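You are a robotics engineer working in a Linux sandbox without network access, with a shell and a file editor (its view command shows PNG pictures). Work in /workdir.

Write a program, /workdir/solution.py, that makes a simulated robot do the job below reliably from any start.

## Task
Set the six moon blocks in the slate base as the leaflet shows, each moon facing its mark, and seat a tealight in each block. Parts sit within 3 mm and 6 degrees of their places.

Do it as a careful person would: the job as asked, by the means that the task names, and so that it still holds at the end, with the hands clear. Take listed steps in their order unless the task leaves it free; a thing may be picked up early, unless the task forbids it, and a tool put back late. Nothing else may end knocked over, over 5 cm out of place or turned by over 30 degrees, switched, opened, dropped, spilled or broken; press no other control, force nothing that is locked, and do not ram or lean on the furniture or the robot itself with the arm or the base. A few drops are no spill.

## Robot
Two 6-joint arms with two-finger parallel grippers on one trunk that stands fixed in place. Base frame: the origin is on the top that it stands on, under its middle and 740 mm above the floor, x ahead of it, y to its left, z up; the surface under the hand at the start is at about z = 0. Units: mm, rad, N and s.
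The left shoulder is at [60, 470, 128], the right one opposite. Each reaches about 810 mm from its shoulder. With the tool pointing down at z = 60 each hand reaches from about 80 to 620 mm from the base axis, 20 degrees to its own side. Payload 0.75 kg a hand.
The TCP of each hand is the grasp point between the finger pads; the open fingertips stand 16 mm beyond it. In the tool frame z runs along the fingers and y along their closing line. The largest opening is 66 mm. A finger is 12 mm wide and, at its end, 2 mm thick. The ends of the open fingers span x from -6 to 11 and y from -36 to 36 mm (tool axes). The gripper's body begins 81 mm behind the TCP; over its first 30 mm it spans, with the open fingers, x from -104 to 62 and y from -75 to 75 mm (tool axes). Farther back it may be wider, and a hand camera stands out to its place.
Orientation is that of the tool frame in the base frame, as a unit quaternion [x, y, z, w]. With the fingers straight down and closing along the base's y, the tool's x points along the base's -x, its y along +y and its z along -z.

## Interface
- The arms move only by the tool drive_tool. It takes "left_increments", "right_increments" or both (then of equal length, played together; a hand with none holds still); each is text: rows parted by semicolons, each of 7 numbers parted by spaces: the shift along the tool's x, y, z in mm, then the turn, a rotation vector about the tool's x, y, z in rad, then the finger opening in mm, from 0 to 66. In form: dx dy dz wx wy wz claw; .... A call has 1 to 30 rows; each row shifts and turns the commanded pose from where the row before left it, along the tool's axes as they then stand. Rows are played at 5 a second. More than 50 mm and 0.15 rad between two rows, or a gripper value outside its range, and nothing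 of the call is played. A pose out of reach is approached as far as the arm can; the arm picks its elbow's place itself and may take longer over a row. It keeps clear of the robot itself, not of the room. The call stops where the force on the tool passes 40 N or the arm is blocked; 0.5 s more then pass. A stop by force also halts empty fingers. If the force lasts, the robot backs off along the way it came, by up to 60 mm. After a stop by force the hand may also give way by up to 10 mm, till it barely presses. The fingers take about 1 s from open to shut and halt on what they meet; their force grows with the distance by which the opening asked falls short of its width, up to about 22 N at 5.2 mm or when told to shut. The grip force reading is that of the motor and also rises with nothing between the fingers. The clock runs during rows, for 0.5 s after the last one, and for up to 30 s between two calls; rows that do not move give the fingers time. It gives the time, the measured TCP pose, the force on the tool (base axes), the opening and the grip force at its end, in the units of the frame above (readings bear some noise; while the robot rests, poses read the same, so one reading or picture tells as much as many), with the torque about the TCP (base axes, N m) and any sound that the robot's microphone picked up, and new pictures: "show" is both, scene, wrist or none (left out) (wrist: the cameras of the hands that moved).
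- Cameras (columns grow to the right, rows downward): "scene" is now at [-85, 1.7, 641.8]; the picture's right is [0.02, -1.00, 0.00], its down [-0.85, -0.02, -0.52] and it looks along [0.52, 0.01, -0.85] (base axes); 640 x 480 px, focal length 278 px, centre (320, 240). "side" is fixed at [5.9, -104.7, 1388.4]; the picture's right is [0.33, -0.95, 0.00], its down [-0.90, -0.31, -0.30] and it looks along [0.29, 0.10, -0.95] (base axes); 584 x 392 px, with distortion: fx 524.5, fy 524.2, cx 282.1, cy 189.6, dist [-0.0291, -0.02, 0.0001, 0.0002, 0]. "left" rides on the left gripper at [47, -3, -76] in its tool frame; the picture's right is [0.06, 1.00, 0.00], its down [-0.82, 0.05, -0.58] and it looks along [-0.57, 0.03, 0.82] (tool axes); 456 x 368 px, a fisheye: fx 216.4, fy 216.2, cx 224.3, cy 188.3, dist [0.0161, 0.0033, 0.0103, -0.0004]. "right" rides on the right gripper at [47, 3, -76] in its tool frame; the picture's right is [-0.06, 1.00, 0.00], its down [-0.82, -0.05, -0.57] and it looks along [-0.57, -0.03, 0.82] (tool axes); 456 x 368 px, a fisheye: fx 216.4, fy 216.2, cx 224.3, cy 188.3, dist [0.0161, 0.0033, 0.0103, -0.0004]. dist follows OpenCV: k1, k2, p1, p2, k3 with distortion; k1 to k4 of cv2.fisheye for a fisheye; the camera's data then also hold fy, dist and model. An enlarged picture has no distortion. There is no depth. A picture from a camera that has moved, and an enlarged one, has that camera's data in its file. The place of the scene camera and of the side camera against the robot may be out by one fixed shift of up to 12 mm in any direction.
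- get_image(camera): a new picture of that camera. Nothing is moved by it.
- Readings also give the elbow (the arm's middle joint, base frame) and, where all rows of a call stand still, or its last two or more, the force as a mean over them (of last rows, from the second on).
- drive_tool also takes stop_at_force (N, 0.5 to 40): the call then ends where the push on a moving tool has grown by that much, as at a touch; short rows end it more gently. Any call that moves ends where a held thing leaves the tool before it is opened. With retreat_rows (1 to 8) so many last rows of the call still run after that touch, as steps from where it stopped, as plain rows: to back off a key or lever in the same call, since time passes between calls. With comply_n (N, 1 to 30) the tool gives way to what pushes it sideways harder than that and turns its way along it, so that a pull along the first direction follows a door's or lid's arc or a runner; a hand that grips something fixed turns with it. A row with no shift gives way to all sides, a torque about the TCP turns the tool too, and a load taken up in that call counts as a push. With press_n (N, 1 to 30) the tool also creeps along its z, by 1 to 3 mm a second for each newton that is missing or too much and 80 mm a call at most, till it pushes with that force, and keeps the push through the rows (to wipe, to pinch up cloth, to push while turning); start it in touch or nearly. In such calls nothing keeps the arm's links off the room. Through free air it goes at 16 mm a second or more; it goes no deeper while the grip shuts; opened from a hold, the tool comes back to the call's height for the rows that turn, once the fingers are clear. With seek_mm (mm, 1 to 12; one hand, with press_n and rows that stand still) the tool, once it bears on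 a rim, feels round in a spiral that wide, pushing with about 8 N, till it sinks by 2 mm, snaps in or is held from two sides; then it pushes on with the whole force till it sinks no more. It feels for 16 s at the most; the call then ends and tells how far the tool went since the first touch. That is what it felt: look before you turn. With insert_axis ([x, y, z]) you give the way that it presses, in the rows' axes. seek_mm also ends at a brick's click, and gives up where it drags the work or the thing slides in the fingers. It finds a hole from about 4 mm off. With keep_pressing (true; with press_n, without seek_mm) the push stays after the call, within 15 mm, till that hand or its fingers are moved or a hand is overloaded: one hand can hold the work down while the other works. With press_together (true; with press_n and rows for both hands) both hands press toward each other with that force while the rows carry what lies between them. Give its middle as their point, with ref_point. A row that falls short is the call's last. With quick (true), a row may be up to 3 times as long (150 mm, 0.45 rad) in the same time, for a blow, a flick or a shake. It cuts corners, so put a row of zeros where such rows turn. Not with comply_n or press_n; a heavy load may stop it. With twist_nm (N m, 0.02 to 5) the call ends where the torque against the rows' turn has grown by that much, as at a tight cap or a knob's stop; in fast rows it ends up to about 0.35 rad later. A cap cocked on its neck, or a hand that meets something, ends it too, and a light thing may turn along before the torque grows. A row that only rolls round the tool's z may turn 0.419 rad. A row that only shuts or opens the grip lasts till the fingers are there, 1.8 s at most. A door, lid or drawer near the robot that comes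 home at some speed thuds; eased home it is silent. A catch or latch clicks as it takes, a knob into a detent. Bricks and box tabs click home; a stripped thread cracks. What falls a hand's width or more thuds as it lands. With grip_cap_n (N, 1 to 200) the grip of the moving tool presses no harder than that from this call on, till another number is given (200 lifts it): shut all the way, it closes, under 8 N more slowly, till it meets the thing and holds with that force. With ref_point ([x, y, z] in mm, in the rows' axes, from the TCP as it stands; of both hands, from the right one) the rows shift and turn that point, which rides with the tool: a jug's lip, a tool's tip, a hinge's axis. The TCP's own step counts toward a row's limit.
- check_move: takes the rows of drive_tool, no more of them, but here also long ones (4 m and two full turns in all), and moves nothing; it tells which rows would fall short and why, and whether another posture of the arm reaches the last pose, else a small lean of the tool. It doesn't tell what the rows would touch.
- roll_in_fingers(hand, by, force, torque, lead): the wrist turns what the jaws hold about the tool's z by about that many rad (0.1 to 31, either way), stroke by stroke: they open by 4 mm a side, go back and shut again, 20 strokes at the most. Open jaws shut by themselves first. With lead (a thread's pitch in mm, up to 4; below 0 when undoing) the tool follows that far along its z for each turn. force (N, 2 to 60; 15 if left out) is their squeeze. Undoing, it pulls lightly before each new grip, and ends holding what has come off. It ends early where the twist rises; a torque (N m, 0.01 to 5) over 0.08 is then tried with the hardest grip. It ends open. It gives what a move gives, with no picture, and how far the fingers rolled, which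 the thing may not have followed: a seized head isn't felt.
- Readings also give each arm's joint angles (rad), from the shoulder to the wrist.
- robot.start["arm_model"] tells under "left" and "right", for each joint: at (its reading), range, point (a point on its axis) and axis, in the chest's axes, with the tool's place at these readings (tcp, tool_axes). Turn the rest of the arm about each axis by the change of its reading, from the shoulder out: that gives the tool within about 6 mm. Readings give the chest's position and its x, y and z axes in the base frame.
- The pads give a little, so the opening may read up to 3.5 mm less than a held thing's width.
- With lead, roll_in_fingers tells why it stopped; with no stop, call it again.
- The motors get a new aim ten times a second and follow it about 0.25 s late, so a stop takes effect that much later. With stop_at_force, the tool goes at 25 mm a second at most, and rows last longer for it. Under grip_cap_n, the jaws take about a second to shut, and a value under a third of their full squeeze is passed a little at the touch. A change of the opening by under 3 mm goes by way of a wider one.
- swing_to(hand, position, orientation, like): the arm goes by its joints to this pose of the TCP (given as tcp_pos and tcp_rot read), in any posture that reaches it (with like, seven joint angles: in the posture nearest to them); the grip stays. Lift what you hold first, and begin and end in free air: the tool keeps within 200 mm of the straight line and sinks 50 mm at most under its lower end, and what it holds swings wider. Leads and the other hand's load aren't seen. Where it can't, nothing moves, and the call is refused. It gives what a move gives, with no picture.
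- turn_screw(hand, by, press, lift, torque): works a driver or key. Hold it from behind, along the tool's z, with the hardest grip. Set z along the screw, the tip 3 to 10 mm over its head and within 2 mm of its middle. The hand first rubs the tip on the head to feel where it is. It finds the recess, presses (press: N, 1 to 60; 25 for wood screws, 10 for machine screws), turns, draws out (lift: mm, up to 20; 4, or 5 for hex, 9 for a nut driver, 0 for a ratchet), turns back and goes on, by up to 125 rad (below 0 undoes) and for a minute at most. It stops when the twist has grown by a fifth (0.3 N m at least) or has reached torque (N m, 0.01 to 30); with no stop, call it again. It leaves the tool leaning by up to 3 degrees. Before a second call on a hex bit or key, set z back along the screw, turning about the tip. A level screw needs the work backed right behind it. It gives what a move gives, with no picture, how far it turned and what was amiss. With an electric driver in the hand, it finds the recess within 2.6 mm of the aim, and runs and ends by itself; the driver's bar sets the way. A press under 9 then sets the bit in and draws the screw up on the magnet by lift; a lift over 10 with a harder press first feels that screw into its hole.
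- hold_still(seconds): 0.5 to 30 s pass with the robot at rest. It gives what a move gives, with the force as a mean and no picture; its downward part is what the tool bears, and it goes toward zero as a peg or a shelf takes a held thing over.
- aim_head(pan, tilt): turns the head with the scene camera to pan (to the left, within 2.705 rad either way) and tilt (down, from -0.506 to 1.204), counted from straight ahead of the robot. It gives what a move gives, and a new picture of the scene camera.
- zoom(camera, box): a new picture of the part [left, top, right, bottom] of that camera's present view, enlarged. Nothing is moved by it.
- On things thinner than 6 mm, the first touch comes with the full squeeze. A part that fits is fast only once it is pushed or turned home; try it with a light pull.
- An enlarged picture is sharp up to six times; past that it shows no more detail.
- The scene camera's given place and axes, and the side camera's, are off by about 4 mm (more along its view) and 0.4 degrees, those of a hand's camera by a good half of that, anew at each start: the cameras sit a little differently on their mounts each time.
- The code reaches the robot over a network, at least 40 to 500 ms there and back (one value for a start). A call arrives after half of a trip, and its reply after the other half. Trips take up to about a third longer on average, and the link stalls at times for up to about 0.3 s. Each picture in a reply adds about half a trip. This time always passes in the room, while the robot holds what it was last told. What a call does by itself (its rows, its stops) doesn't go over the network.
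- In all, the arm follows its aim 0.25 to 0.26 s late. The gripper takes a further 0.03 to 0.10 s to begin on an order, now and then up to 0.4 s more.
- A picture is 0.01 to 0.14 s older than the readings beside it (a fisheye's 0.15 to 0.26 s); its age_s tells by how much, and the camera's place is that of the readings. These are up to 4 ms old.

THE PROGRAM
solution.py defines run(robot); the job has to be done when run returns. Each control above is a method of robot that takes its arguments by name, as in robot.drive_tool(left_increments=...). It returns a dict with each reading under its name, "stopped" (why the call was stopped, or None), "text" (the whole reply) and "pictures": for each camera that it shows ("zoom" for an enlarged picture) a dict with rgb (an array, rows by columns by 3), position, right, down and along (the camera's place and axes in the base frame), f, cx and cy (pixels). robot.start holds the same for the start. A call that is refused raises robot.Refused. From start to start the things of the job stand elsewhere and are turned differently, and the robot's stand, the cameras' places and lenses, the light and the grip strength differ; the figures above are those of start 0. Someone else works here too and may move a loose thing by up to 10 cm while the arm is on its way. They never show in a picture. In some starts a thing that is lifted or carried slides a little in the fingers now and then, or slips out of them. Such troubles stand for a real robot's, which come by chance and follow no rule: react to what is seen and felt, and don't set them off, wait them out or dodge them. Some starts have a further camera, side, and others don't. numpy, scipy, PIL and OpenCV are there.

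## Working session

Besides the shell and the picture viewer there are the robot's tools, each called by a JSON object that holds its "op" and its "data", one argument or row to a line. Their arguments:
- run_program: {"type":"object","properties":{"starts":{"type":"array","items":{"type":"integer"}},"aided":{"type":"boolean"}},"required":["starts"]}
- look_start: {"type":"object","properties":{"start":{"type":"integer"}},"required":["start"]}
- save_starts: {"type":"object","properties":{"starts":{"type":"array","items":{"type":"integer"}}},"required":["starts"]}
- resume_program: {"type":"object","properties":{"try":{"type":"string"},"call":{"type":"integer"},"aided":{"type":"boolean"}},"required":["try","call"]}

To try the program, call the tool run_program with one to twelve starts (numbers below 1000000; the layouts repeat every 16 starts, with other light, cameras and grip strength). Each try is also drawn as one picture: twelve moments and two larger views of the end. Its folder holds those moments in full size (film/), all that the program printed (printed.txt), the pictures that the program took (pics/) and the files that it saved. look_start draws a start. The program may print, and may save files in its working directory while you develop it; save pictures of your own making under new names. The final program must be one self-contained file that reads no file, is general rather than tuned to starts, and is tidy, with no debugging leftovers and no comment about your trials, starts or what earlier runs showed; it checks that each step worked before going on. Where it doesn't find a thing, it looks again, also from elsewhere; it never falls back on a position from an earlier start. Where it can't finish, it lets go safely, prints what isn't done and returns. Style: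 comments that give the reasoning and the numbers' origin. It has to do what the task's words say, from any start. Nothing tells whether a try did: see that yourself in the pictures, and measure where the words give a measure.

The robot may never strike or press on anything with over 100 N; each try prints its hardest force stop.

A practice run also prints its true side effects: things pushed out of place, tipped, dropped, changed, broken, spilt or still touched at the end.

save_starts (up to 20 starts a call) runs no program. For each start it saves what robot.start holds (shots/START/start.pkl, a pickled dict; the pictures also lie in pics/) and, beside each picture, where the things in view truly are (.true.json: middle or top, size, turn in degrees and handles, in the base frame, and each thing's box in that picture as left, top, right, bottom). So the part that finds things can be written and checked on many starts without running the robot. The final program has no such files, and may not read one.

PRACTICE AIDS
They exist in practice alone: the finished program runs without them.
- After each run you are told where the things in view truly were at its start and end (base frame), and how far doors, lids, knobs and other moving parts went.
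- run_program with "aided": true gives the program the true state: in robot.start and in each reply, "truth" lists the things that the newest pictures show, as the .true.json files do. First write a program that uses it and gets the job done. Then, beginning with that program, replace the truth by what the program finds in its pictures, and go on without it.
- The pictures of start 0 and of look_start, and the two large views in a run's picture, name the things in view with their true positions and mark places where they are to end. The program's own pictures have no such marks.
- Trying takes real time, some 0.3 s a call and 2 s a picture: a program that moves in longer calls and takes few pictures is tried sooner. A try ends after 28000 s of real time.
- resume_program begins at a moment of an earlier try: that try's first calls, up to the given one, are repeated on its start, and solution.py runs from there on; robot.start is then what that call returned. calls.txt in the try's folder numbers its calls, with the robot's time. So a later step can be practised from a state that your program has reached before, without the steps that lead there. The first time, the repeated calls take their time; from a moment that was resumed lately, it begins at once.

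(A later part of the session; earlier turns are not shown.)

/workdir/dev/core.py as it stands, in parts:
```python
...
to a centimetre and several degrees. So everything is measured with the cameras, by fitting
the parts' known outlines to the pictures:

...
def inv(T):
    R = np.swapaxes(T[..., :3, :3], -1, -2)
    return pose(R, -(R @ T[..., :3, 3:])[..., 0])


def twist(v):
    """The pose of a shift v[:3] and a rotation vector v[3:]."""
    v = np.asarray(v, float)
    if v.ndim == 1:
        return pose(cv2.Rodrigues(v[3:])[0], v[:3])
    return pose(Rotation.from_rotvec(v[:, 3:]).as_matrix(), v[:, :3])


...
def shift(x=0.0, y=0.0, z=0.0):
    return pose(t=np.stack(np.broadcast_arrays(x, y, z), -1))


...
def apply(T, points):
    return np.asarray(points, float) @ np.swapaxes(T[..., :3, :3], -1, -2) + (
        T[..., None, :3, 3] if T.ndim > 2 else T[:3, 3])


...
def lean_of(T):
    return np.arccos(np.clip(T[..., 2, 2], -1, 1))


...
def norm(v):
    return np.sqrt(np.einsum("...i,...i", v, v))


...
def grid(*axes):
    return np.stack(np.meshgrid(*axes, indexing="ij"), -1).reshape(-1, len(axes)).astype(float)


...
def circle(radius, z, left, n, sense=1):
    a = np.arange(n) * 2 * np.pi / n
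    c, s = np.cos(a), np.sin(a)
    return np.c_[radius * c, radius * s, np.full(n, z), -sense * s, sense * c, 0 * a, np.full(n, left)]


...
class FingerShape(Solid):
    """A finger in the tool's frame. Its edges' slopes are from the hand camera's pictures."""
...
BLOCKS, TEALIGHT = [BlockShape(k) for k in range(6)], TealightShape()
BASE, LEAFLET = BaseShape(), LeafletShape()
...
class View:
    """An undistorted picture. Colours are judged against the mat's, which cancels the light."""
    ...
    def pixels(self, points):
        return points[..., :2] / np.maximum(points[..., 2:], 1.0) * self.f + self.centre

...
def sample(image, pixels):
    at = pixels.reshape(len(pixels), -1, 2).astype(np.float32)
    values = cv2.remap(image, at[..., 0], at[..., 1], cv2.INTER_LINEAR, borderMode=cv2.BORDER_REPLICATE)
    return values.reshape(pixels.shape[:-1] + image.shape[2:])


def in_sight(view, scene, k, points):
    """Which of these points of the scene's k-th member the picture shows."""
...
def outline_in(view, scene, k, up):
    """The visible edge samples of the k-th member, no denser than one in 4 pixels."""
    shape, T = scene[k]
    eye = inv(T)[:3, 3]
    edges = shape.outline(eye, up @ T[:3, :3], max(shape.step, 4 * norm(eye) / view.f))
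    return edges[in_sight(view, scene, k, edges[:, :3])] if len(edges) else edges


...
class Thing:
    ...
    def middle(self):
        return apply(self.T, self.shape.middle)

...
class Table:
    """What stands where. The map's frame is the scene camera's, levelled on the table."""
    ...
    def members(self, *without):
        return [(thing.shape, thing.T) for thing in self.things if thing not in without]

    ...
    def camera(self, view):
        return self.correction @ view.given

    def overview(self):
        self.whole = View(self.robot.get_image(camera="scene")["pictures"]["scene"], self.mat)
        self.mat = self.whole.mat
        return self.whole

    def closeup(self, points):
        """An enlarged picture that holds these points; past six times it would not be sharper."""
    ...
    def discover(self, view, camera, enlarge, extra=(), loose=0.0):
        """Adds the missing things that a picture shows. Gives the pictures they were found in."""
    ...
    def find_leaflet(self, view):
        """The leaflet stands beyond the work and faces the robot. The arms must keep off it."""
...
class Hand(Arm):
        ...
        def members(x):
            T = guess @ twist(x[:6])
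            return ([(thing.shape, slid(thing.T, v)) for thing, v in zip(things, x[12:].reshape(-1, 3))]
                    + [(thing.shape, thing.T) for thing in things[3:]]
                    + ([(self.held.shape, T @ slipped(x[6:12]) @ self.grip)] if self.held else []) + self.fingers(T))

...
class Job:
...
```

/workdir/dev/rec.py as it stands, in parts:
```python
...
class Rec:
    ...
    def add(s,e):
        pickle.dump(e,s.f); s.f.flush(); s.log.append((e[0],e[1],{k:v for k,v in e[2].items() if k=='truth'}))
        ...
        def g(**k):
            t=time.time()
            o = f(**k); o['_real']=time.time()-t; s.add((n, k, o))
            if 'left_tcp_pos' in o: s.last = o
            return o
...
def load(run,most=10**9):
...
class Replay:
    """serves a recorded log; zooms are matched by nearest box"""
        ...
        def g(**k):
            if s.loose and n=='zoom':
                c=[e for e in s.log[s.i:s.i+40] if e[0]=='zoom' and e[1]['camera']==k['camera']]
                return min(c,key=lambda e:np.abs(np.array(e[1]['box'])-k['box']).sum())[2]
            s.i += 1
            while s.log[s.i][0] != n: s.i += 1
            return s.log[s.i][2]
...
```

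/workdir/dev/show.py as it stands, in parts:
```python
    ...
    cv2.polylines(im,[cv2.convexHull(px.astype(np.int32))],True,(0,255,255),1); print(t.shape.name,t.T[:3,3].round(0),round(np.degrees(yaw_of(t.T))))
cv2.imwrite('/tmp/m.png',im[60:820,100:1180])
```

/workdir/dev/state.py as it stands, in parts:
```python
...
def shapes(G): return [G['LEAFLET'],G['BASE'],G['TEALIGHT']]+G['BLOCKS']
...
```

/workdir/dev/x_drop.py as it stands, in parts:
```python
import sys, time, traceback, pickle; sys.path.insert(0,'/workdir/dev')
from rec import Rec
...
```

{"op": "run_program", "data": {
  "starts": [0,1,3,6,9,14],
  "aided": true
}}

```text
start 0: the program ran to its end; ended at 220 s after 106 calls; force stops 0; side effects: none; picture: runs/018_start0/film.png
truly, at the start (base frame, mm): slate base middle [427.0, 55.0, 8.0], turned -91.0 degrees; thin crescent moon block middle [139.0, -78.0, 23.0], turned -108.0 degrees; wide crescent moon block middle [485.0, 343.0, 26.0], turned 5.0 degrees; half moon block middle [375.0, -384.0, 29.0], turned 30.0 degrees; gibbous moon block middle [315.0, 438.0, 32.0], turned 54.0 degrees; nearly full moon block middle [528.0, 71.0, 35.0], turned -15.0 degrees; full moon block middle [511.0, 423.0, 38.0], turned -64.0 degrees; unlit tealight middle [412.0, 302.0, 9.0], turned 89.0 degrees; unlit tealight middle [294.0, 184.0, 9.0], turned -78.0 degrees; unlit tealight middle [524.0, 203.0, 9.0], turned -52.0 degrees; unlit tealight middle [434.0, -190.0, 9.0], turned 124.0 degrees; unlit tealight middle [379.0, -277.0, 9.0], turned -166.0 degrees; unlit tealight middle [309.0, 32.0, 9.0], turned -36.0 degrees; leaflet middle [680.0, 121.0, 133.0], turned -90.0 degrees
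truly, at the end (base frame, mm): slate base middle [427.0, 55.0, 8.0], turned -91.0 degrees; thin crescent moon block middle [139.0, -78.0, 23.0], turned -108.0 degrees; wide crescent moon block middle [485.0, 343.0, 26.0], turned 5.0 degrees; half moon block middle [375.0, -384.0, 29.0], turned 30.0 degrees; gibbous moon block middle [315.0, 438.0, 32.0], turned 54.0 degrees; nearly full moon block middle [528.0, 71.0, 35.0], turned -15.0 degrees; full moon block middle [511.0, 423.0, 38.0], turned -64.0 degrees; unlit tealight middle [553.0, 361.0, 9.0], turned 62.0 degrees; unlit tealight middle [395.0, 388.0, 9.0], turned -139.0 degrees; unlit tealight middle [527.0, 71.0, 70.0], turned -105.0 degrees; unlit tealight middle [434.0, -190.0, 9.0], turned 124.0 degrees; unlit tealight middle [375.0, -383.0, 58.0], turned -163.0 degrees; unlit tealight middle [131.0, -61.0, 55.0], turned -102.0 degrees; leaflet middle [680.0, 121.0, 133.0], turned -90.0 degrees; new pane middle [260.0, -700.0, 12.0], turned -70.0 degrees; cracked pane middle [495.0, -670.0, 12.0], turned -90.0 degrees
tealight dropped from [133. -73.  61.] lean 0 -> [131.0, -61.0, 55.0] -102.0 0
tealight dropped from [512. 354.  67.] lean 0 -> [553.0, 361.0, 9.0] 62.0 180
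tealight dropped from [ 373. -398.   68.] lean 0 -> [375.0, -383.0, 58.0] -163.0 0
tealight dropped from [347. 422.  73.] lean 1 -> [395.0, 388.0, 9.0] -139.0 180
tealight dropped from [530.  60.  88.] lean 0 -> [527.0, 71.0, 70.0] -105.0 0
skip tealight

start 1: the program ran to its end; ended at 319 s after 137 calls; force stops 0; side effects: none; picture: runs/018_start1/film.png
truly, at the start (base frame, mm): slate base middle [336.0, -4.0, 8.0], turned -90.0 degrees; thin crescent moon block middle [223.0, -361.0, 23.0], turned -114.0 degrees; wide crescent moon block middle [198.0, 360.0, 26.0], turned 33.0 degrees; half moon block middle [113.0, -238.0, 29.0], turned 49.0 degrees; gibbous moon block middle [172.0, 264.0, 32.0], turned 91.0 degrees; nearly full moon block middle [464.0, -204.0, 35.0], turned -111.0 degrees; full moon block middle [462.0, 218.0, 38.0], turned 12.0 degrees; unlit tealight middle [174.0, -84.0, 9.0], turned 17.0 degrees; unlit tealight middle [292.0, 268.0, 9.0], turned 164.0 degrees; unlit tealight middle [456.0, 102.0, 9.0], turned 78.0 degrees; unlit tealight middle [180.0, 86.0, 9.0], turned 13.0 degrees; unlit tealight middle [319.0, -360.0, 9.0], turned -59.0 degrees; unlit tealight middle [247.0, -159.0, 9.0], turned 0.0 degrees; leaflet middle [629.0, -30.0, 133.0], turned -90.0 degrees
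truly, at the end (base frame, mm): slate base middle [336.0, -4.0, 8.0], turned -90.0 degrees; thin crescent moon block middle [346.0, 152.0, 38.0], turned 72.0 degrees; wide crescent moon block middle [198.0, 360.0, 26.0], turned 33.0 degrees; half moon block middle [371.0, 27.0, 42.0], turned 5.0 degrees; gibbous moon block middle [353.0, -41.0, 42.0], turned -22.0 degrees; nearly full moon block middle [464.0, -204.0, 35.0], turned -111.0 degrees; full moon block middle [367.0, -153.0, 54.0], turned 31.0 degrees; unlit tealight middle [199.0, 360.0, 52.0], turned -136.0 degrees; unlit tealight middle [292.0, 268.0, 9.0], turned 164.0 degrees; unlit tealight middle [225.0, -20.0, 9.0], turned 26.0 degrees; unlit tealight middle [172.0, 12.0, 9.0], turned 11.0 degrees; unlit tealight middle [216.0, -239.0, 9.0], turned -33.0 degrees; unlit tealight middle [247.0, -159.0, 9.0], turned 0.0 degrees; leaflet middle [629.0, -30.0, 133.0], turned -90.0 degrees
thin crescent block dropped from [340. 150.  31.] lean 1 -> [346.0, 152.0, 38.0] 72.0 9
no hand can get a view of the place
half moon block dropped from [356.  74.  93.] lean 52 -> [367.0, 21.0, 42.0] 3.0 90
no hand can get a view of the place
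gibbous moon block dropped from [337. -31.  23.] lean 1 -> [353.0, -41.0, 42.0] -22.0 90
no hand can get a view of the place
full moon block dropped from [ 361. -153.   29.] lean 0 -> [367.0, -153.0, 54.0] 31.0 0
no hand can get a view of the place
tealight dropped from [188. 360.  64.] lean 1 -> [199.0, 360.0, 52.0] -136.0 0
trouble the tealight is no longer where it was
skip tealight
skip tealight
trouble the right hand has no free way
tealight dropped from [213.  -6.  76.] lean 63 -> [225.0, -20.0, 9.0] 26.0 0

start 3: the program ran to its end; ended at 423 s after 178 calls; force stops 0; side effects: none; picture: runs/018_start3/film.png
truly, at the start (base frame, mm): slate base middle [378.0, 70.0, 8.0], turned -90.0 degrees; thin crescent moon block middle [116.0, -36.0, 23.0], turned -4.0 degrees; wide crescent moon block middle [544.0, 331.0, 26.0], turned -89.0 degrees; half moon block middle [336.0, -181.0, 29.0], turned 31.0 degrees; gibbous moon block middle [498.0, 411.0, 32.0], turned 46.0 degrees; nearly full moon block middle [476.0, -71.0, 35.0], turned -47.0 degrees; full moon block middle [197.0, 402.0, 38.0], turned 120.0 degrees; unlit tealight middle [113.0, 208.0, 9.0], turned 82.0 degrees; unlit tealight middle [485.0, 189.0, 9.0], turned 0.0 degrees; unlit tealight middle [480.0, 87.0, 9.0], turned -5.0 degrees; unlit tealight middle [284.0, 360.0, 9.0], turned -106.0 degrees; unlit tealight middle [208.0, 178.0, 9.0], turned 49.0 degrees; unlit tealight middle [222.0, 60.0, 9.0], turned 171.0 degrees; cracked pane middle [445.0, -670.0, 12.0], turned -90.0 degrees; new pane middle [210.0, -700.0, 12.0], turned -70.0 degrees; leaflet middle [629.0, 70.0, 133.0], turned -90.0 degrees
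truly, at the end (base frame, mm): slate base middle [378.0, 70.0, 8.0], turned -90.0 degrees; thin crescent moon block middle [410.0, 263.0, 39.0], turned -86.0 degrees; wide crescent moon block middle [544.0, 331.0, 26.0], turned -89.0 degrees; half moon block middle [374.0, -187.0, 26.0], turned 17.0 degrees; gibbous moon block middle [368.0, 50.0, 48.0], turned -91.0 degrees; nearly full moon block middle [476.0, -71.0, 35.0], turned -47.0 degrees; full moon block middle [404.0, -111.0, 54.0], turned -65.0 degrees; unlit tealight middle [542.0, 351.0, 61.0], turned 58.0 degrees; unlit tealight middle [280.0, -19.0, 9.0], turned -38.0 degrees; unlit tealight middle [184.0, -10.0, 9.0], turned -69.0 degrees; unlit tealight middle [404.0, -37.0, 25.0], turned 96.0 degrees; unlit tealight middle [382.0, 136.0, 25.0], turned -109.0 degrees; unlit tealight middle [490.0, -78.0, 79.0], turned 142.0 degrees; leaflet middle [629.0, 70.0, 133.0], turned -90.0 degrees; tent spire middle [295.0, 800.0, 34.0], turned -90.0 degrees; top dome middle [215.0, 800.0, 23.0], turned -90.0 degrees
thin crescent block dropped from [411. 264.  30.] lean 0 -> [410.0, 263.0, 39.0] -86.0 0
no hand can get a view of the place
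trouble the right arm fell short: stopped in row 11 (right hand): the held thing left the tool; the commanded pose is now the measured one
gibbous moon block dropped from [369.  51.  28.] lean 0 -> [368.0, 50.0, 48.0] -91.0 0
no hand can get a view of the place
full moon block dropped from [ 408. -111.   19.] lean 1 -> [404.0, -111.0, 54.0] -65.0 0
no hand can get a view of the place
tealight dropped from [544. 354.  68.] lean 0 -> [542.0, 351.0, 61.0] 58.0 0
tealight dropped from [496. -77.  83.] lean 0 -> [490.0, -78.0, 79.0] 142.0 0
tealight dropped from [384. 136.  35.] lean 0 -> [382.0, 136.0, 25.0] -109.0 0
tealight dropped from [410. -38.  27.] lean 0 -> [404.0, -37.0, 25.0] 96.0 16
no hand can get a view of the place
tealight dropped from [203.  -3. 148.] lean 63 -> [184.0, -10.0, 9.0] -69.0 0
tealight dropped from [276.  -6.  76.] lean 63 -> [280.0, -19.0, 9.0] -38.0 0

start 6: the program ran to its end; ended at 376 s after 155 calls; force stops 0; side effects: none; picture: runs/018_start6/film.png
truly, at the start (base frame, mm): slate base middle [328.0, 70.0, 8.0], turned -90.0 degrees; thin crescent moon block middle [196.0, -260.0, 23.0], turned 44.0 degrees; wide crescent moon block middle [361.0, 334.0, 26.0], turned -90.0 degrees; half moon block middle [334.0, -344.0, 29.0], turned 19.0 degrees; gibbous moon block middle [188.0, 98.0, 32.0], turned -134.0 degrees; nearly full moon block middle [562.0, -221.0, 35.0], turned -121.0 degrees; full moon block middle [422.0, 111.0, 38.0], turned 78.0 degrees; unlit tealight middle [193.0, 264.0, 9.0], turned -132.0 degrees; unlit tealight middle [477.0, 412.0, 9.0], turned 175.0 degrees; unlit tealight middle [238.0, -64.0, 9.0], turned -138.0 degrees; unlit tealight middle [227.0, 394.0, 9.0], turned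 -120.0 degrees; unlit tealight middle [121.0, -22.0, 9.0], turned 66.0 degrees; unlit tealight middle [80.0, 118.0, 9.0], turned 153.0 degrees; leaflet middle [579.0, 70.0, 133.0], turned -90.0 degrees
truly, at the end (base frame, mm): slate base middle [328.0, 70.0, 8.0], turned -90.0 degrees; thin crescent moon block middle [309.0, 214.0, 39.0], turned 156.0 degrees; wide crescent moon block middle [361.0, 334.0, 26.0], turned -90.0 degrees; half moon block middle [286.0, 83.0, 42.0], turned -26.0 degrees; gibbous moon block middle [335.0, 37.0, 40.0], turned 90.0 degrees; nearly full moon block middle [562.0, -221.0, 35.0], turned -122.0 degrees; full moon block middle [351.0, -64.0, 54.0], turned 123.0 degrees; unlit tealight middle [193.0, 264.0, 9.0], turned -132.0 degrees; unlit tealight middle [127.0, 2.0, 9.0], turned 82.0 degrees; unlit tealight middle [238.0, -64.0, 9.0], turned -138.0 degrees; unlit tealight middle [224.0, 115.0, 9.0], turned 127.0 degrees; unlit tealight middle [562.0, -220.0, 70.0], turned -146.0 degrees; unlit tealight middle [376.0, 354.0, 61.0], turned -168.0 degrees; cracked pane middle [395.0, -670.0, 12.0], turned -90.0 degrees; new pane middle [160.0, -700.0, 12.0], turned -70.0 degrees; leaflet middle [579.0, 70.0, 133.0], turned -90.0 degrees
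thin crescent block dropped from [305. 215.  34.] lean 0 -> [309.0, 214.0, 39.0] 156.0 0
no hand can get a view of the place
half moon block dropped from [354. 114. 107.] lean 52 -> [286.0, 83.0, 42.0] -26.0 90
no hand can get a view of the place
gibbous moon block dropped from [332.  39.  31.] lean 0 -> [335.0, 37.0, 40.0] 90.0 0
no hand can get a view of the place
full moon block dropped from [346. -64.  25.] lean 0 -> [351.0, -64.0, 54.0] 123.0 0
no hand can get a view of the place
tealight dropped from [371. 355.  65.] lean 0 -> [376.0, 354.0, 61.0] -168.0 0
tealight dropped from [ 565. -237.   82.] lean 0 -> [562.0, -220.0, 70.0] -146.0 0
skip tealight
skip tealight
tealight dropped from [199. 121. 547.] lean 63 -> [224.0, 115.0, 9.0] 127.0 0
tealight dropped from [161.   0. 154.] lean 63 -> [127.0, 2.0, 9.0] 82.0 0

start 9: the program ran to its end; ended at 255 s after 126 calls; force stops 0; side effects: none; picture: runs/018_start9/film.png
truly, at the start (base frame, mm): slate base middle [351.0, -116.0, 8.0], turned -87.0 degrees; thin crescent moon block middle [186.0, -90.0, 23.0], turned 147.0 degrees; wide crescent moon block middle [302.0, 361.0, 26.0], turned -49.0 degrees; half moon block middle [281.0, -394.0, 29.0], turned 156.0 degrees; gibbous moon block middle [111.0, 265.0, 32.0], turned -34.0 degrees; nearly full moon block middle [445.0, -397.0, 35.0], turned -32.0 degrees; full moon block middle [443.0, 254.0, 38.0], turned 160.0 degrees; unlit tealight middle [204.0, 259.0, 9.0], turned 86.0 degrees; unlit tealight middle [233.0, 99.0, 9.0], turned -73.0 degrees; unlit tealight middle [37.0, -197.0, 9.0], turned 149.0 degrees; unlit tealight middle [124.0, 24.0, 9.0], turned -101.0 degrees; unlit tealight middle [227.0, 163.0, 9.0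], turned 155.0 degrees; unlit tealight middle [132.0, -197.0, 9.0], turned 158.0 degrees; leaflet middle [528.0, -34.0, 133.0], turned -91.0 degrees
truly, at the end (base frame, mm): slate base middle [351.0, -116.0, 8.0], turned -87.0 degrees; thin crescent moon block middle [186.0, -90.0, 23.0], turned 147.0 degrees; wide crescent moon block middle [302.0, 361.0, 26.0], turned -49.0 degrees; half moon block middle [281.0, -394.0, 29.0], turned 156.0 degrees; gibbous moon block middle [111.0, 265.0, 32.0], turned -34.0 degrees; nearly full moon block middle [445.0, -397.0, 35.0], turned -32.0 degrees; full moon block middle [443.0, 254.0, 38.0], turned 160.0 degrees; unlit tealight middle [316.0, 343.0, 61.0], turned 113.0 degrees; unlit tealight middle [419.0, 244.0, 85.0], turned -99.0 degrees; unlit tealight middle [280.0, -393.0, 58.0], turned 164.0 degrees; unlit tealight middle [446.0, -397.0, 70.0], turned 168.0 degrees; unlit tealight middle [100.0, 243.0, 73.0], turned 126.0 degrees; unlit tealight middle [186.0, -90.0, 46.0], turned -168.0 degrees; leaflet middle [528.0, -34.0, 133.0], turned -91.0 degrees; cracked pane middle [345.0, -770.0, 12.0], turned -90.0 degrees
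tealight dropped from [179. -87.  58.] lean 0 -> [186.0, -90.0, 46.0] -168.0 0
tealight dropped from [313. 337.  71.] lean 0 -> [316.0, 343.0, 61.0] 113.0 0
tealight dropped from [ 278. -404.   68.] lean 0 -> [280.0, -393.0, 58.0] 164.0 0
tealight dropped from [ 98. 237.  78.] lean 0 -> [100.0, 243.0, 73.0] 126.0 0
tealight dropped from [ 436. -401.   80.] lean 0 -> [446.0, -397.0, 70.0] 168.0 0
tealight dropped from [418. 238.  83.] lean 0 -> [419.0, 244.0, 85.0] -99.0 0

start 14: the program ran to its end; ended at 227 s after 112 calls; force stops 0; side effects: none; picture: runs/018_start14/film.png
truly, at the start (base frame, mm): slate base middle [308.0, -77.0, 8.0], turned -89.0 degrees; thin crescent moon block middle [233.0, -454.0, 23.0], turned 57.0 degrees; wide crescent moon block middle [235.0, 380.0, 26.0], turned -2.0 degrees; half moon block middle [51.0, -120.0, 29.0], turned -96.0 degrees; gibbous moon block middle [400.0, 269.0, 32.0], turned -14.0 degrees; nearly full moon block middle [488.0, -220.0, 35.0], turned 49.0 degrees; full moon block middle [142.0, 127.0, 38.0], turned 61.0 degrees; unlit tealight middle [323.0, 203.0, 9.0], turned 80.0 degrees; unlit tealight middle [387.0, 168.0, 9.0], turned -139.0 degrees; unlit tealight middle [180.0, 33.0, 9.0], turned 100.0 degrees; unlit tealight middle [212.0, -212.0, 9.0], turned 175.0 degrees; unlit tealight middle [274.0, -332.0, 9.0], turned 62.0 degrees; unlit tealight middle [120.0, -262.0, 9.0], turned -16.0 degrees; leaflet middle [563.0, 79.0, 133.0], turned -90.0 degrees
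truly, at the end (base frame, mm): slate base middle [308.0, -77.0, 8.0], turned -89.0 degrees; thin crescent moon block middle [233.0, -454.0, 23.0], turned 57.0 degrees; wide crescent moon block middle [235.0, 380.0, 26.0], turned -2.0 degrees; half moon block middle [51.0, -120.0, 29.0], turned -96.0 degrees; gibbous moon block middle [400.0, 269.0, 32.0], turned -14.0 degrees; nearly full moon block middle [488.0, -220.0, 35.0], turned 49.0 degrees; full moon block middle [142.0, 127.0, 38.0], turned 61.0 degrees; unlit tealight middle [149.0, 394.0, 9.0], turned 16.0 degrees; unlit tealight middle [416.0, 290.0, 73.0], turned -132.0 degrees; unlit tealight middle [158.0, 105.0, 85.0], turned 121.0 degrees; unlit tealight middle [162.0, -162.0, 9.0], turned 174.0 degrees; unlit tealight middle [233.0, -455.0, 46.0], turned 28.0 degrees; unlit tealight middle [50.0, -132.0, 67.0], turned -33.0 degrees; leaflet middle [563.0, 79.0, 133.0], turned -90.0 degrees; cracked pane middle [395.0, -770.0, 12.0], turned -90.0 degrees
tealight dropped from [ 231. -452.   54.] lean 0 -> [233.0, -455.0, 46.0] 28.0 0
tealight dropped from [197. 393.  67.] lean 0 -> [149.0, 394.0, 9.0] 16.0 180
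no hand can get a view of the place
tealight dropped from [  42. -132.   77.] lean 0 -> [50.0, -132.0, 67.0] -33.0 0
tealight dropped from [409. 290.  84.] lean 0 -> [416.0, 290.0, 73.0] -132.0 0
trouble the tealight is no longer where it was
tealight dropped from [151. 107.  88.] lean 0 -> [158.0, 105.0, 85.0] 121.0 0
```

```bash
cd /workdir; export OMP_NUM_THREADS=1; cat > /tmp/v.py <<'EOF'
import sys,pickle; sys.path.insert(0,'/workdir/dev')
from rec import *; import cv2
S=[];H=[]
for r in (0,1,3,6,9,14):
    run='018_start%d'%r; L=load(run); D=pickle.load(open('runs/%s/drops.pkl'%run,'rb'))
    for k,d in enumerate(D):
        def tile(n,sz):
            im=cv2.resize(L[n][2]['pictures']['zoom']['rgb'][:,:,::-1],sz,interpolation=cv2.INTER_AREA).copy()
            cv2.putText(im,'%d.%d t%d z%d'%(r,k,d['truth']['tilt'],d['truth']['centre'][2]),(3,16),0,.55,(255,255,0),2); return im
        S.append(tile(d['n']+1,(240,180)))
        if 'hn' in d and (d['truth']['tilt'] or len(H)<4): H.append(tile(d['hn'],(480,432)))
def mont(I,n):
    while len(I)%n: I.append(I[0]*0)
    return np.vstack([np.hstack(I[i:i+n]) for i in range(0,len(I),n)])
cv2.imwrite('/tmp/m.png',mont(S,8)); cv2.imwrite('/tmp/m2.png',mont(H,4))
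EOF
python3 /tmp/v.py
```

```text
(no output)
```

View /tmp/m.png

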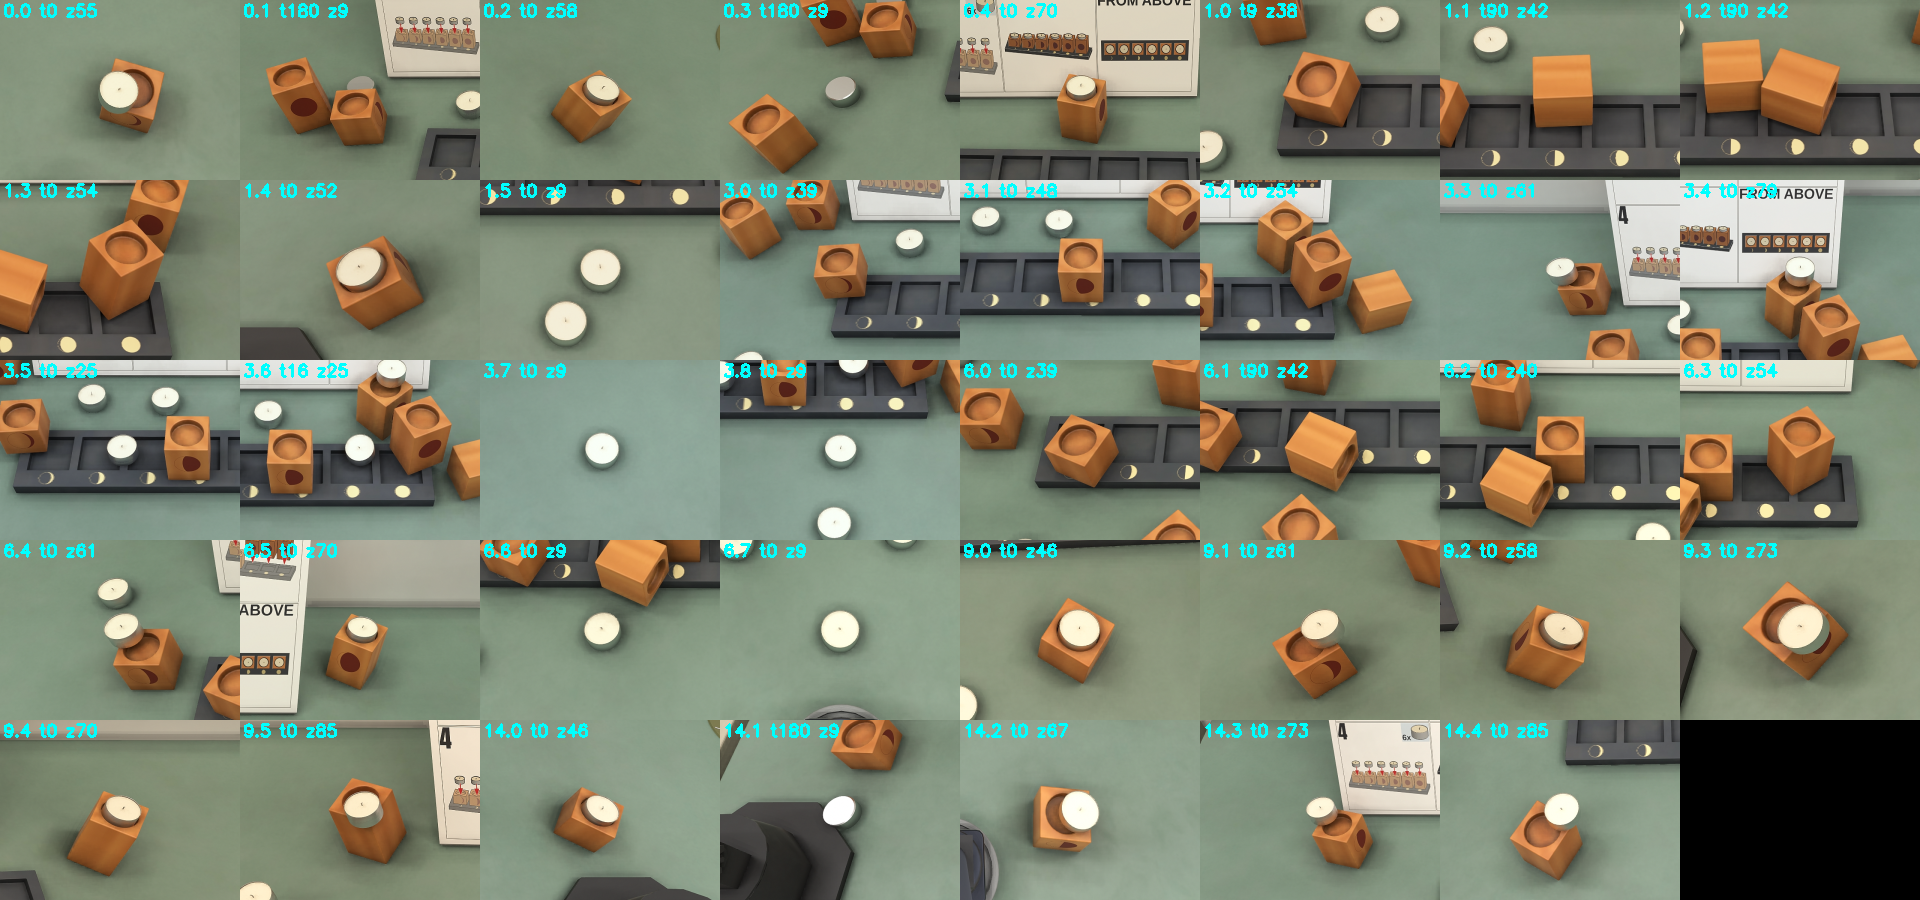

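View /tmp/m2.png

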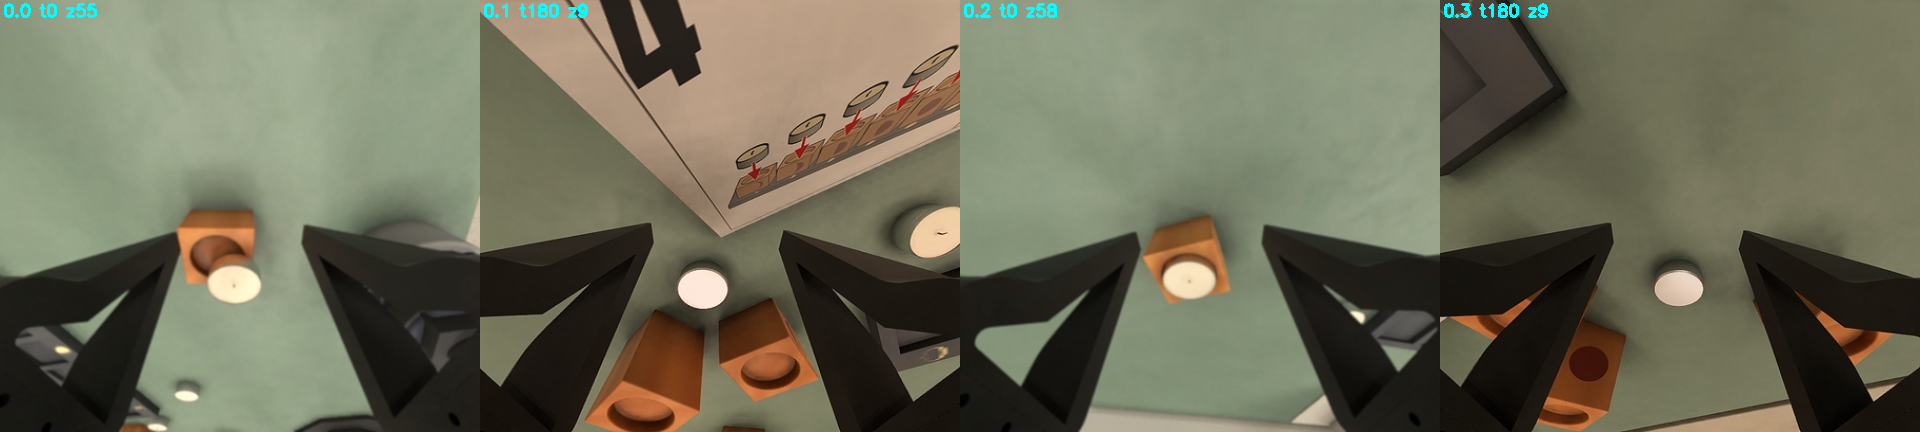

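```bash
cd /workdir; export OMP_NUM_THREADS=1; grep -B12 "left the tool" runs/016_start12/notes.txt | grep plan; grep -B12 "left the tool" runs/015_start11/notes.txt | grep plan;  grep -c plan runs/016_start12/notes.txt; grep -n "plan\|left the tool" runs/016_start12/notes.txt runs/015_start11/notes.txt | cut -c1-110 | grep -B6 "left the tool"
cat > dev/t_drop.py <<'EOF'
"""offline: finds the dropped parts of x_drop runs. usage: t_drop.py [-v] RUN[:k]..."""
import sys,pickle,time; sys.path.insert(0,'/workdir/dev')
import core; from core import *
from rec import *
np.set_printoptions(precision=1,suppress=True,linewidth=200)
V='-v' in sys.argv
def note(k,L):
    if V and k=='identify': print('      ',L['shape'].name,L['thing'].middle.round(0),'lean %.0f'%np.degrees(lean_of(L['thing'].T)),'sup',L['support'] and round(L['support'],2),{x:round(L[x],2) for x in('mark','merit') if x in L})
    if V and k=='end': print('      end',L)
core.note=note
S={s.name:s for s in BLOCKS+[BASE,LEAFLET,TEALIGHT]}; ims=[]
class RB:
    def get_image(s,camera): return s.L[s.n][2]
    def zoom(s,camera,box): return s.L[s.n+1][2]
def overlay(tb,view,things):
    im=np.clip(view.rgb*view.mat,0,255).astype(np.uint8)[:,:,::-1].copy(); cam=tb.camera(view)
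    for t in things:
        sc=[(t.shape,inv(cam)@t.T)]+[(sh,inv(cam)@T) for sh,T in tb.members(t)]
        e=outline_in(view,sc,0,cam[2,:3])
        for p in view.pixels(apply(sc[0][1],e[:,:3])): cv2.circle(im,tuple(int(round(v)) for v in p),2,(255,0,0),-1)
    return cv2.resize(im[60:420,80:560],(320,240),interpolation=cv2.INTER_AREA)
for a in [a for a in sys.argv[1:] if a!='-v']:
    run,*only=a.split(':'); L=load(run); D=pickle.load(open('/workdir/runs/%s/drops.pkl'%run,'rb')); rb=RB(); rb.L=L; rb.start=L[0][2]
    sh=[np.add(rb.start["chest position"], rb.start["arm_model"][h]["point"][1]) for h in ("left","right")]; found=[]
    for k,d in enumerate(D):
        if only and k>int(only[0]): break
        tb=Table(rb,sh); rb.n=d['n']; tb.correction,tb.mat=d['correction'],d['mat']
        tb.things=[Thing(S[n],T) for n,T in d['things']]+found; view=tb.overview(); n0=len(tb.things); t0=time.time()
        tb.missing=lambda: [S[d['shape']]] if len(tb.things)==n0 else []
        un=tb.unexplained; cam=tb.camera(view); px=view.pixels(apply(inv(cam),d['mid']))
        tb.unexplained=lambda *a: [p for p in un(*a) if norm(p-px).min()<8]
        V='-v' in sys.argv and (not only or k==int(only[0]))
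        pics=tb.discover(view,cam,True); new=tb.things[n0:]; close=tb.closeup(d['mid'][None])
        (getattr(tb,'read_faces',None) or tb.read_moons)(close,tb.camera(close))
        found=found+new; t=d['truth']
        print(run[4:],k,d['shape'][:9],'tilt',t['tilt'],'z',t['centre'][2],'->',*[(x.middle-d['mid'],'lean %.0f'%np.degrees(lean_of(x.T))) for x in new] or ['NOT FOUND'],'%.1fs'%(time.time()-t0),flush=True)
        if t['tilt'] or not new: ims.append(overlay(tb,close,new))
while len(ims)%5: ims.append(ims[0]*0)
if ims: cv2.imwrite('/tmp/m.png',np.vstack([np.hstack(ims[i:i+5]) for i in range(0,len(ims),5)]))
EOF
python3 dev/t_drop.py 018_start{0,1,3,6,9,14}
```

```text
plan half moon block [254. -42.]  1.2 left final tilt 8
plan half moon block [ 338. -386.]  1.5 right final tilt 23
14
start0 0 tealight tilt 0 z 55.0 -> (array([0. , 1.3, 0. ]), 'lean 0') 0.4s
start0 1 tealight tilt 180 z 9.0 -> NOT FOUND 0.1s
start0 2 tealight tilt 0 z 58.0 -> (array([-7.7,  5.6,  9. ]), 'lean 0') 0.2s
start0 3 tealight tilt 180 z 9.0 -> NOT FOUND 0.0s
start0 4 tealight tilt 0 z 70.0 -> NOT FOUND 0.0s
start1 0 thin cres tilt 9 z 38.0 -> NOT FOUND 0.3s
start1 1 half moon tilt 90 z 42.0 -> NOT FOUND 0.3s
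start1 2 gibbous m tilt 90 z 42.0 -> NOT FOUND 0.3s
start1 3 full moon tilt 0 z 54.0 -> (array([ 0.5, -0.3,  0. ]), 'lean 0') 0.4s
start1 4 tealight tilt 0 z 52.0 -> (array([0.4, 1. , 1. ]), 'lean 0') 0.3s
start1 5 tealight tilt 0 z 9.0 -> (array([0.5, 0.4, 0. ]), 'lean 0') 0.1s
start3 0 thin cres tilt 0 z 39.0 -> (array([-0.5,  0.7,  0. ]), 'lean 0') 0.4s
start3 1 gibbous m tilt 0 z 48.0 -> (array([ 0.2, -0.2,  0. ]), 'lean 0') 0.3s
start3 2 full moon tilt 0 z 54.0 -> (array([ 1.7, -0. ,  0. ]), 'lean 0') 0.3s
start3 3 tealight tilt 0 z 61.0 -> (array([-2. ,  0.9,  0. ]), 'lean 0') 0.2s
start3 4 tealight tilt 0 z 79.0 -> NOT FOUND 0.0s
start3 5 tealight tilt 0 z 25.0 -> NOT FOUND 0.0s
start3 6 tealight tilt 16 z 25.0 -> NOT FOUND 0.0s
start3 7 tealight tilt 0 z 9.0 -> (array([ 0.8, -1.1,  0. ]), 'lean 0') 0.1s
start3 8 tealight tilt 0 z 9.0 -> (array([ 0.6, -0.3,  0. ]), 'lean 0') 0.1s
start6 0 thin cres tilt 0 z 39.0 -> (array([0.9, 0.8, 0. ]), 'lean 0') 0.3s
start6 1 half moon tilt 90 z 42.0 -> NOT FOUND 0.3s
start6 2 gibbous m tilt 0 z 40.0 -> (array([0.5, 0.6, 0. ]), 'lean 0') 0.4s
start6 3 full moon tilt 0 z 54.0 -> (array([-0.6,  0.2,  0. ]), 'lean 0') 0.4s
start6 4 tealight tilt 0 z 61.0 -> (array([ 1.6, -0.1,  0. ]), 'lean 0') 0.2s
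start6 5 tealight tilt 0 z 70.0 -> (array([-11.4,   2. ,   9. ]), 'lean 0') 0.2s
start6 6 tealight tilt 0 z 9.0 -> (array([0.5, 0.3, 0. ]), 'lean 0') 0.1s
start6 7 tealight tilt 0 z 9.0 -> (array([-0.7,  1.2,  0. ]), 'lean 0') 0.1s
start9 0 tealight tilt 0 z 46.0 -> (array([-0.7,  0.1,  1. ]), 'lean 0') 0.2s
start9 1 tealight tilt 0 z 61.0 -> (array([1.9, 1. , 0. ]), 'lean 0') 0.2s
start9 2 tealight tilt 0 z 58.0 -> (array([-2.4, -0.3,  1. ]), 'lean 0') 0.2s
start9 3 tealight tilt 0 z 73.0 -> (array([1.8, 1.5, 0. ]), 'lean 0') 0.2s
start9 4 tealight tilt 0 z 70.0 -> (array([-3.1, -0.2,  1. ]), 'lean 0') 0.2s
start9 5 tealight tilt 0 z 85.0 -> (array([ 1.7, -0.2,  0. ]), 'lean 0') 0.2s
start14 0 tealight tilt 0 z 46.0 -> (array([-0.2,  0.8,  1. ]), 'lean 0') 0.2s
start14 1 tealight tilt 180 z 9.0 -> NOT FOUND 0.1s
start14 2 tealight tilt 0 z 67.0 -> (array([ 0.5, -0.2,  0. ]), 'lean 0') 0.2s
start14 3 tealight tilt 0 z 73.0 -> (array([0.1, 1.1, 0. ]), 'lean 0') 0.2s
start14 4 tealight tilt 0 z 85.0 -> (array([0.5, 0.7, 0. ]), 'lean 0') 0.2s
```

```bash
cd /workdir; export OMP_NUM_THREADS=1; python3 dev/t_drop.py -v 018_start0:2 018_start6:5 018_start14:1 018_start9:4 018_start9:2| grep -A1 '^    ' ; grep -h "^plan\|^###" runs/016_start12/notes.txt runs/015_start11/notes.txt | cut -c1-100
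```

```text
       tealight [ 368. -387.   67.] lean 0 sup 1.0 {'mark': np.float64(4.0)}
       tealight [ 374. -392.   59.] lean 0 sup 1.0 {'mark': np.float64(4.0)}
       tealight [ 414. -426.    9.] lean 0 sup None {'mark': np.float64(4.0)}
start0 2 tealight tilt 0 z 58.0 -> (array([-7.7,  5.6,  9. ]), 'lean 0') 0.2s
--
       tealight [ 546. -218.   79.] lean 0 sup 1.0 {'mark': np.float64(4.0)}
       tealight [ 554. -221.   71.] lean 0 sup 1.0 {'mark': np.float64(4.0)}
       tealight [ 623. -245.    9.] lean 0 sup None {'mark': np.float64(4.0)}
start6 5 tealight tilt 0 z 70.0 -> (array([-11.4,   2. ,   9. ]), 'lean 0') 0.2s
--
       tealight [ 440. -404.   71.] lean 0 sup 1.0 {'mark': np.float64(4.0)}
       tealight [ 433. -398.   79.] lean 0 sup 1.0 {'mark': np.float64(4.0)}
       tealight [ 497. -448.    9.] lean 0 sup None {'mark': np.float64(4.0)}
start9 4 tealight tilt 0 z 70.0 -> (array([-3.1, -0.2,  1. ]), 'lean 0') 0.2s
--
       tealight [ 275. -400.   59.] lean 0 sup 1.0 {'mark': np.float64(4.0)}
       tealight [ 270. -395.   67.] lean 0 sup 1.0 {'mark': np.float64(4.0)}
       tealight [ 305. -434.    9.] lean 0 sup None {'mark': np.float64(4.0)}
start9 2 tealight tilt 0 z 58.0 -> (array([-2.4, -0.3,  1. ]), 'lean 0') 0.2s
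plan thin crescent block [182.  54.]  0.1 left final tilt 0
plan wide crescent block [398. 349.]  0.0 left final tilt 0
plan half moon block [254. -42.]  1.2 left final tilt 8
### the left arm fell short: stopped in row 11 (left hand): the held thing left the tool; the comman
plan half moon block [271. -32.]  1.4 left final tilt 8
plan gibbous moon block [276. 353.]  0.5 left final tilt 16
plan nearly full moon block [ 446. -238.]  0.1 right final tilt 8
plan full moon block [481. 146.]  5.2 left via [210.   0.] tilt 8
plan full moon block [210.  -3.]  0.0 right final tilt 0
plan tealight [192. 197.]  0.0 left final tilt 0
plan tealight [264. 259.]  0.0 left final tilt 0
plan tealight [515. 274.]  0.1 left final tilt 8
plan tealight [ 215. -198.]  0.9 right final tilt 23
plan tealight [470. -44.]  3.6 right final tilt 8
plan tealight [ 153. -265.]  0.0 right final tilt 0
### All six blocks are set, each with its tealight.
### real 1473 cpu 174
plan thin crescent block [ 274. -300.]  5.1 right via [170.   0.] tilt 0
plan thin crescent block [169.  -2.]  0.1 left final tilt 0
plan wide crescent block [171. 333.]  1.5 left final tilt 8
### the left arm fell short: out of reach
plan wide crescent block [171. 333.]  1.8 left final tilt 16
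plan half moon block [ 338. -386.]  1.5 right final tilt 23
### the right arm fell short: stopped in row 9 (right hand): the held thing left the tool; the comma
plan half moon block [ 373. -361.]  1.5 right final tilt 23
plan gibbous moon block [173. 241.]  0.0 left final tilt 0
plan nearly full moon block [ 428. -233.]  0.0 right final tilt 0
plan full moon block [453. 347.]  5.0 left via [170.   0.] tilt 0
plan full moon block [170.  -2.]  0.0 right final tilt 0
plan tealight [371. 123.]  0.0 left final tilt 0
plan tealight [-16.  85.]  0.4 left final tilt 16
plan tealight [180. 105.]  0.0 left final tilt 0
plan tealight [95.  2.]  0.1 left final tilt 8
plan tealight [177. -76.]  0.1 right final tilt 0
plan tealight [ 148. -202.]  0.0 right final tilt 0
### All six blocks are set, each with its tealight.
### real 2948 cpu 287
```

```bash
cd /workdir; export OMP_NUM_THREADS=1; cat > /tmp/w.py <<'EOF'
import sys,pickle,os; sys.path.insert(0,'/workdir/dev')
import core; from core import *
from rec import *
np.set_printoptions(precision=2,suppress=True,linewidth=200)
core.note=lambda *a:None
def wick(view,T):
    pts=grid(np.arange(-7,7.1,.5),np.arange(-7,7.1,.5),[18.]); pts=pts[norm(pts[:,:2])<7.1]
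    c=sample(view.rgb,view.pixels(apply(T,pts))); g=c.mean(1)
    m=np.median(c,0)
    return 1-g.min()/np.median(g), m[2]/m[0], np.median(g), view.f/norm(T[:3,3])
class RB: pass
for run in sys.argv[1:]:
    log=load(run,400 if run.startswith('018') else 45); rb=Replay(log,loose=True); job=Job(rb); tb=job.table
    rb.aim_head(); view=tb.overview(); tb.find_leaflet(view)
    pics=tb.discover(view,tb.camera(view),True,loose=10.)
    W=np.array([wick(v,inv(tb.camera(v))@t.T) for v,t in pics if t.shape is TEALIGHT])
    print(run,'scene',W[:,0],'b/r',W[:,1].mean().round(2),'grey',W[:,2].mean().round(2),end=' ')
    if os.path.exists('runs/%s/looks.pkl'%run):
        K=pickle.load(open('runs/%s/looks.pkl'%run,'rb'))[:4]; H=[]
        for k in K:
            if k['call']>=len(log): continue
            v=View(log[k['call']][2]['pictures']['zoom'],k['mat']); cam=k['guess']@twist(k['x'][:6])@k['mount']
            import state; S=state.shapes(vars(core)); sc=[(S[i],inv(cam)@T) for i,T in k['things']]+[(FingerShape(s,66.),inv(k['mount'])) for s in(1,-1)]
            for j,(sh,T) in enumerate(sc):
                if sh is TEALIGHT and in_sight(v,sc,j,circle(12,18,0,8)[:,:3]).all(): H.append(wick(v,T))
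        if H: H=np.array(H); print('hand',np.sort(H[:,0])[:6],'b/r',H[:,1].mean().round(2),'px/mm',H[np.argmin(H[:,0]),3].round(1),end='')
    print(flush=True)
    if run.startswith('018'):
        for d in pickle.load(open('runs/%s/drops.pkl'%run,'rb')):
            if d['truth']['tilt']==180:
                T=shift(*d['mid']-[0,0,9]); v=View(log[d['n']+1][2]['pictures']['zoom'],d['mat'])
                print('   FLIPPED scene',np.array(wick(v,inv(d['correction']@v.given)@T)),end=' ')
                if 'hn' in d:
                    v=View(log[d['hn']][2]['pictures']['zoom'],d['hmat']); print('hand',np.array(wick(v,inv(d['hT']@d['mount'])@T)),end='')
                print()
EOF
(python3 /tmp/w.py 014_start{2,3,4,5,6,7,8} 015_start1{0,1,3} 018_start0 018_start14 > /tmp/a.txt 2>&1 &) ; python3 /tmp/w.py 016_start{0,12,14,15,9} 017_start{25,30,31,17,19,22}; sleep 8; cat /tmp/a.txt
```

```text
016_start0 scene [0.45 0.52 0.53 0.43 0.6  0.46] b/r 0.87 grey 1.74 hand [0.03 0.04 0.04 0.11 0.15 0.18] b/r 0.88 px/mm 0.5
016_start12 scene [0.51 0.55 0.43 0.5  0.42 0.55] b/r 0.88 grey 1.77 hand [0.04 0.09 0.11 0.13 0.17 0.22] b/r 0.92 px/mm 0.5
016_start14 scene [0.34 0.33 0.35 0.42 0.31 0.37] b/r 0.9 grey 1.77 hand [0.07 0.07 0.09 0.1  0.13 0.15] b/r 0.88 px/mm 0.4
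016_start15 scene [0.32 0.39 0.58 0.5  0.43 0.41] b/r 0.93 grey 1.77 hand [0.06 0.1  0.1  0.13 0.19 0.21] b/r 0.87 px/mm 0.5
016_start9 scene [0.51 0.44 0.53 0.52 0.52 0.5 ] b/r 0.92 grey 1.81 hand [0.15 0.17 0.17 0.31] b/r 0.95 px/mm 0.9
017_start25 scene [0.42 0.32 0.38 0.35 0.31 0.34] b/r 0.91 grey 1.82 hand [0.14 0.18 0.2  0.32] b/r 1.0 px/mm 0.9
017_start30 scene [0.48 0.4  0.52 0.54 0.4  0.54] b/r 0.89 grey 1.78 hand [0.04 0.04 0.05 0.08 0.1  0.14] b/r 0.94 px/mm 0.4
017_start31 scene [0.35 0.34 0.39 0.23 0.37 0.29] b/r 0.96 grey 1.71 hand [0.05 0.06 0.08 0.1  0.15 0.15] b/r 0.9 px/mm 0.5
017_start17 scene [0.36 0.32 0.36 0.35 0.38 0.34] b/r 0.94 grey 1.77 hand [0.05 0.07 0.08 0.08 0.12 0.12] b/r 0.87 px/mm 0.4
017_start19 scene [0.42 0.36 0.37 0.52 0.36 0.36] b/r 0.91 grey 1.73 hand [0.   0.01 0.02 0.02 0.03 0.04] b/r 1.03 px/mm 0.5
017_start22 scene [0.41 0.43 0.59 0.46 0.56 0.51] b/r 0.89 grey 1.81 hand [0.05 0.05 0.13 0.17 0.19 0.35] b/r 0.91 px/mm 0.3
014_start2 scene [0.4  0.43 0.42 0.45 0.43 0.5 ] b/r 0.92 grey 1.81 hand [0.18 0.18 0.46] b/r 0.93 px/mm 0.8
014_start3 scene [0.43 0.37 0.38 0.47 0.4  0.35] b/r 0.88 grey 1.72 hand [0.05 0.06 0.06 0.08 0.08 0.08] b/r 0.89 px/mm 0.4
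014_start4 scene [0.34 0.34 0.39 0.44 0.48 0.42] b/r 0.9 grey 1.83 hand [0.06 0.08 0.08 0.09 0.09 0.09] b/r 0.87 px/mm 0.4
014_start5 scene [0.44 0.37 0.48 0.43 0.29 0.35] b/r 0.88 grey 1.78 hand [0.03 0.04 0.05 0.05 0.07 0.1 ] b/r 0.92 px/mm 0.4
014_start6 scene [0.5  0.32 0.48 0.45 0.49 0.45] b/r 0.91 grey 1.79 hand [0.03 0.09 0.1  0.12 0.27] b/r 0.93 px/mm 0.4
014_start7 scene [0.4  0.51 0.44 0.39 0.47 0.39] b/r 0.9 grey 1.76 hand [0.07 0.15 0.26 0.27 0.47] b/r 0.91 px/mm 0.4
014_start8 scene [0.32 0.41 0.45 0.33 0.29 0.36] b/r 0.91 grey 1.72 hand [0.   0.01 0.03 0.05 0.05 0.1 ] b/r 0.96 px/mm 0.5
015_start10 scene [0.38 0.4  0.39 0.48 0.45 0.43] b/r 0.89 grey 1.79 hand [0.04 0.04 0.18 0.25 0.26 0.27] b/r 0.9 px/mm 0.4
015_start11 scene [0.36 0.37 0.39 0.3  0.43 0.44] b/r 0.9 grey 1.84 hand [0.05 0.12 0.12 0.17 0.2  0.25] b/r 0.89 px/mm 0.6
015_start13 scene [0.36 0.26 0.3  0.26 0.36 0.31] b/r 0.98 grey 1.73 hand [0.02 0.03 0.07 0.09 0.14 0.16] b/r 0.94 px/mm 0.4
018_start0 scene [0.46 0.5  0.52 0.42 0.58 0.43] b/r 0.87 grey 1.74 
```

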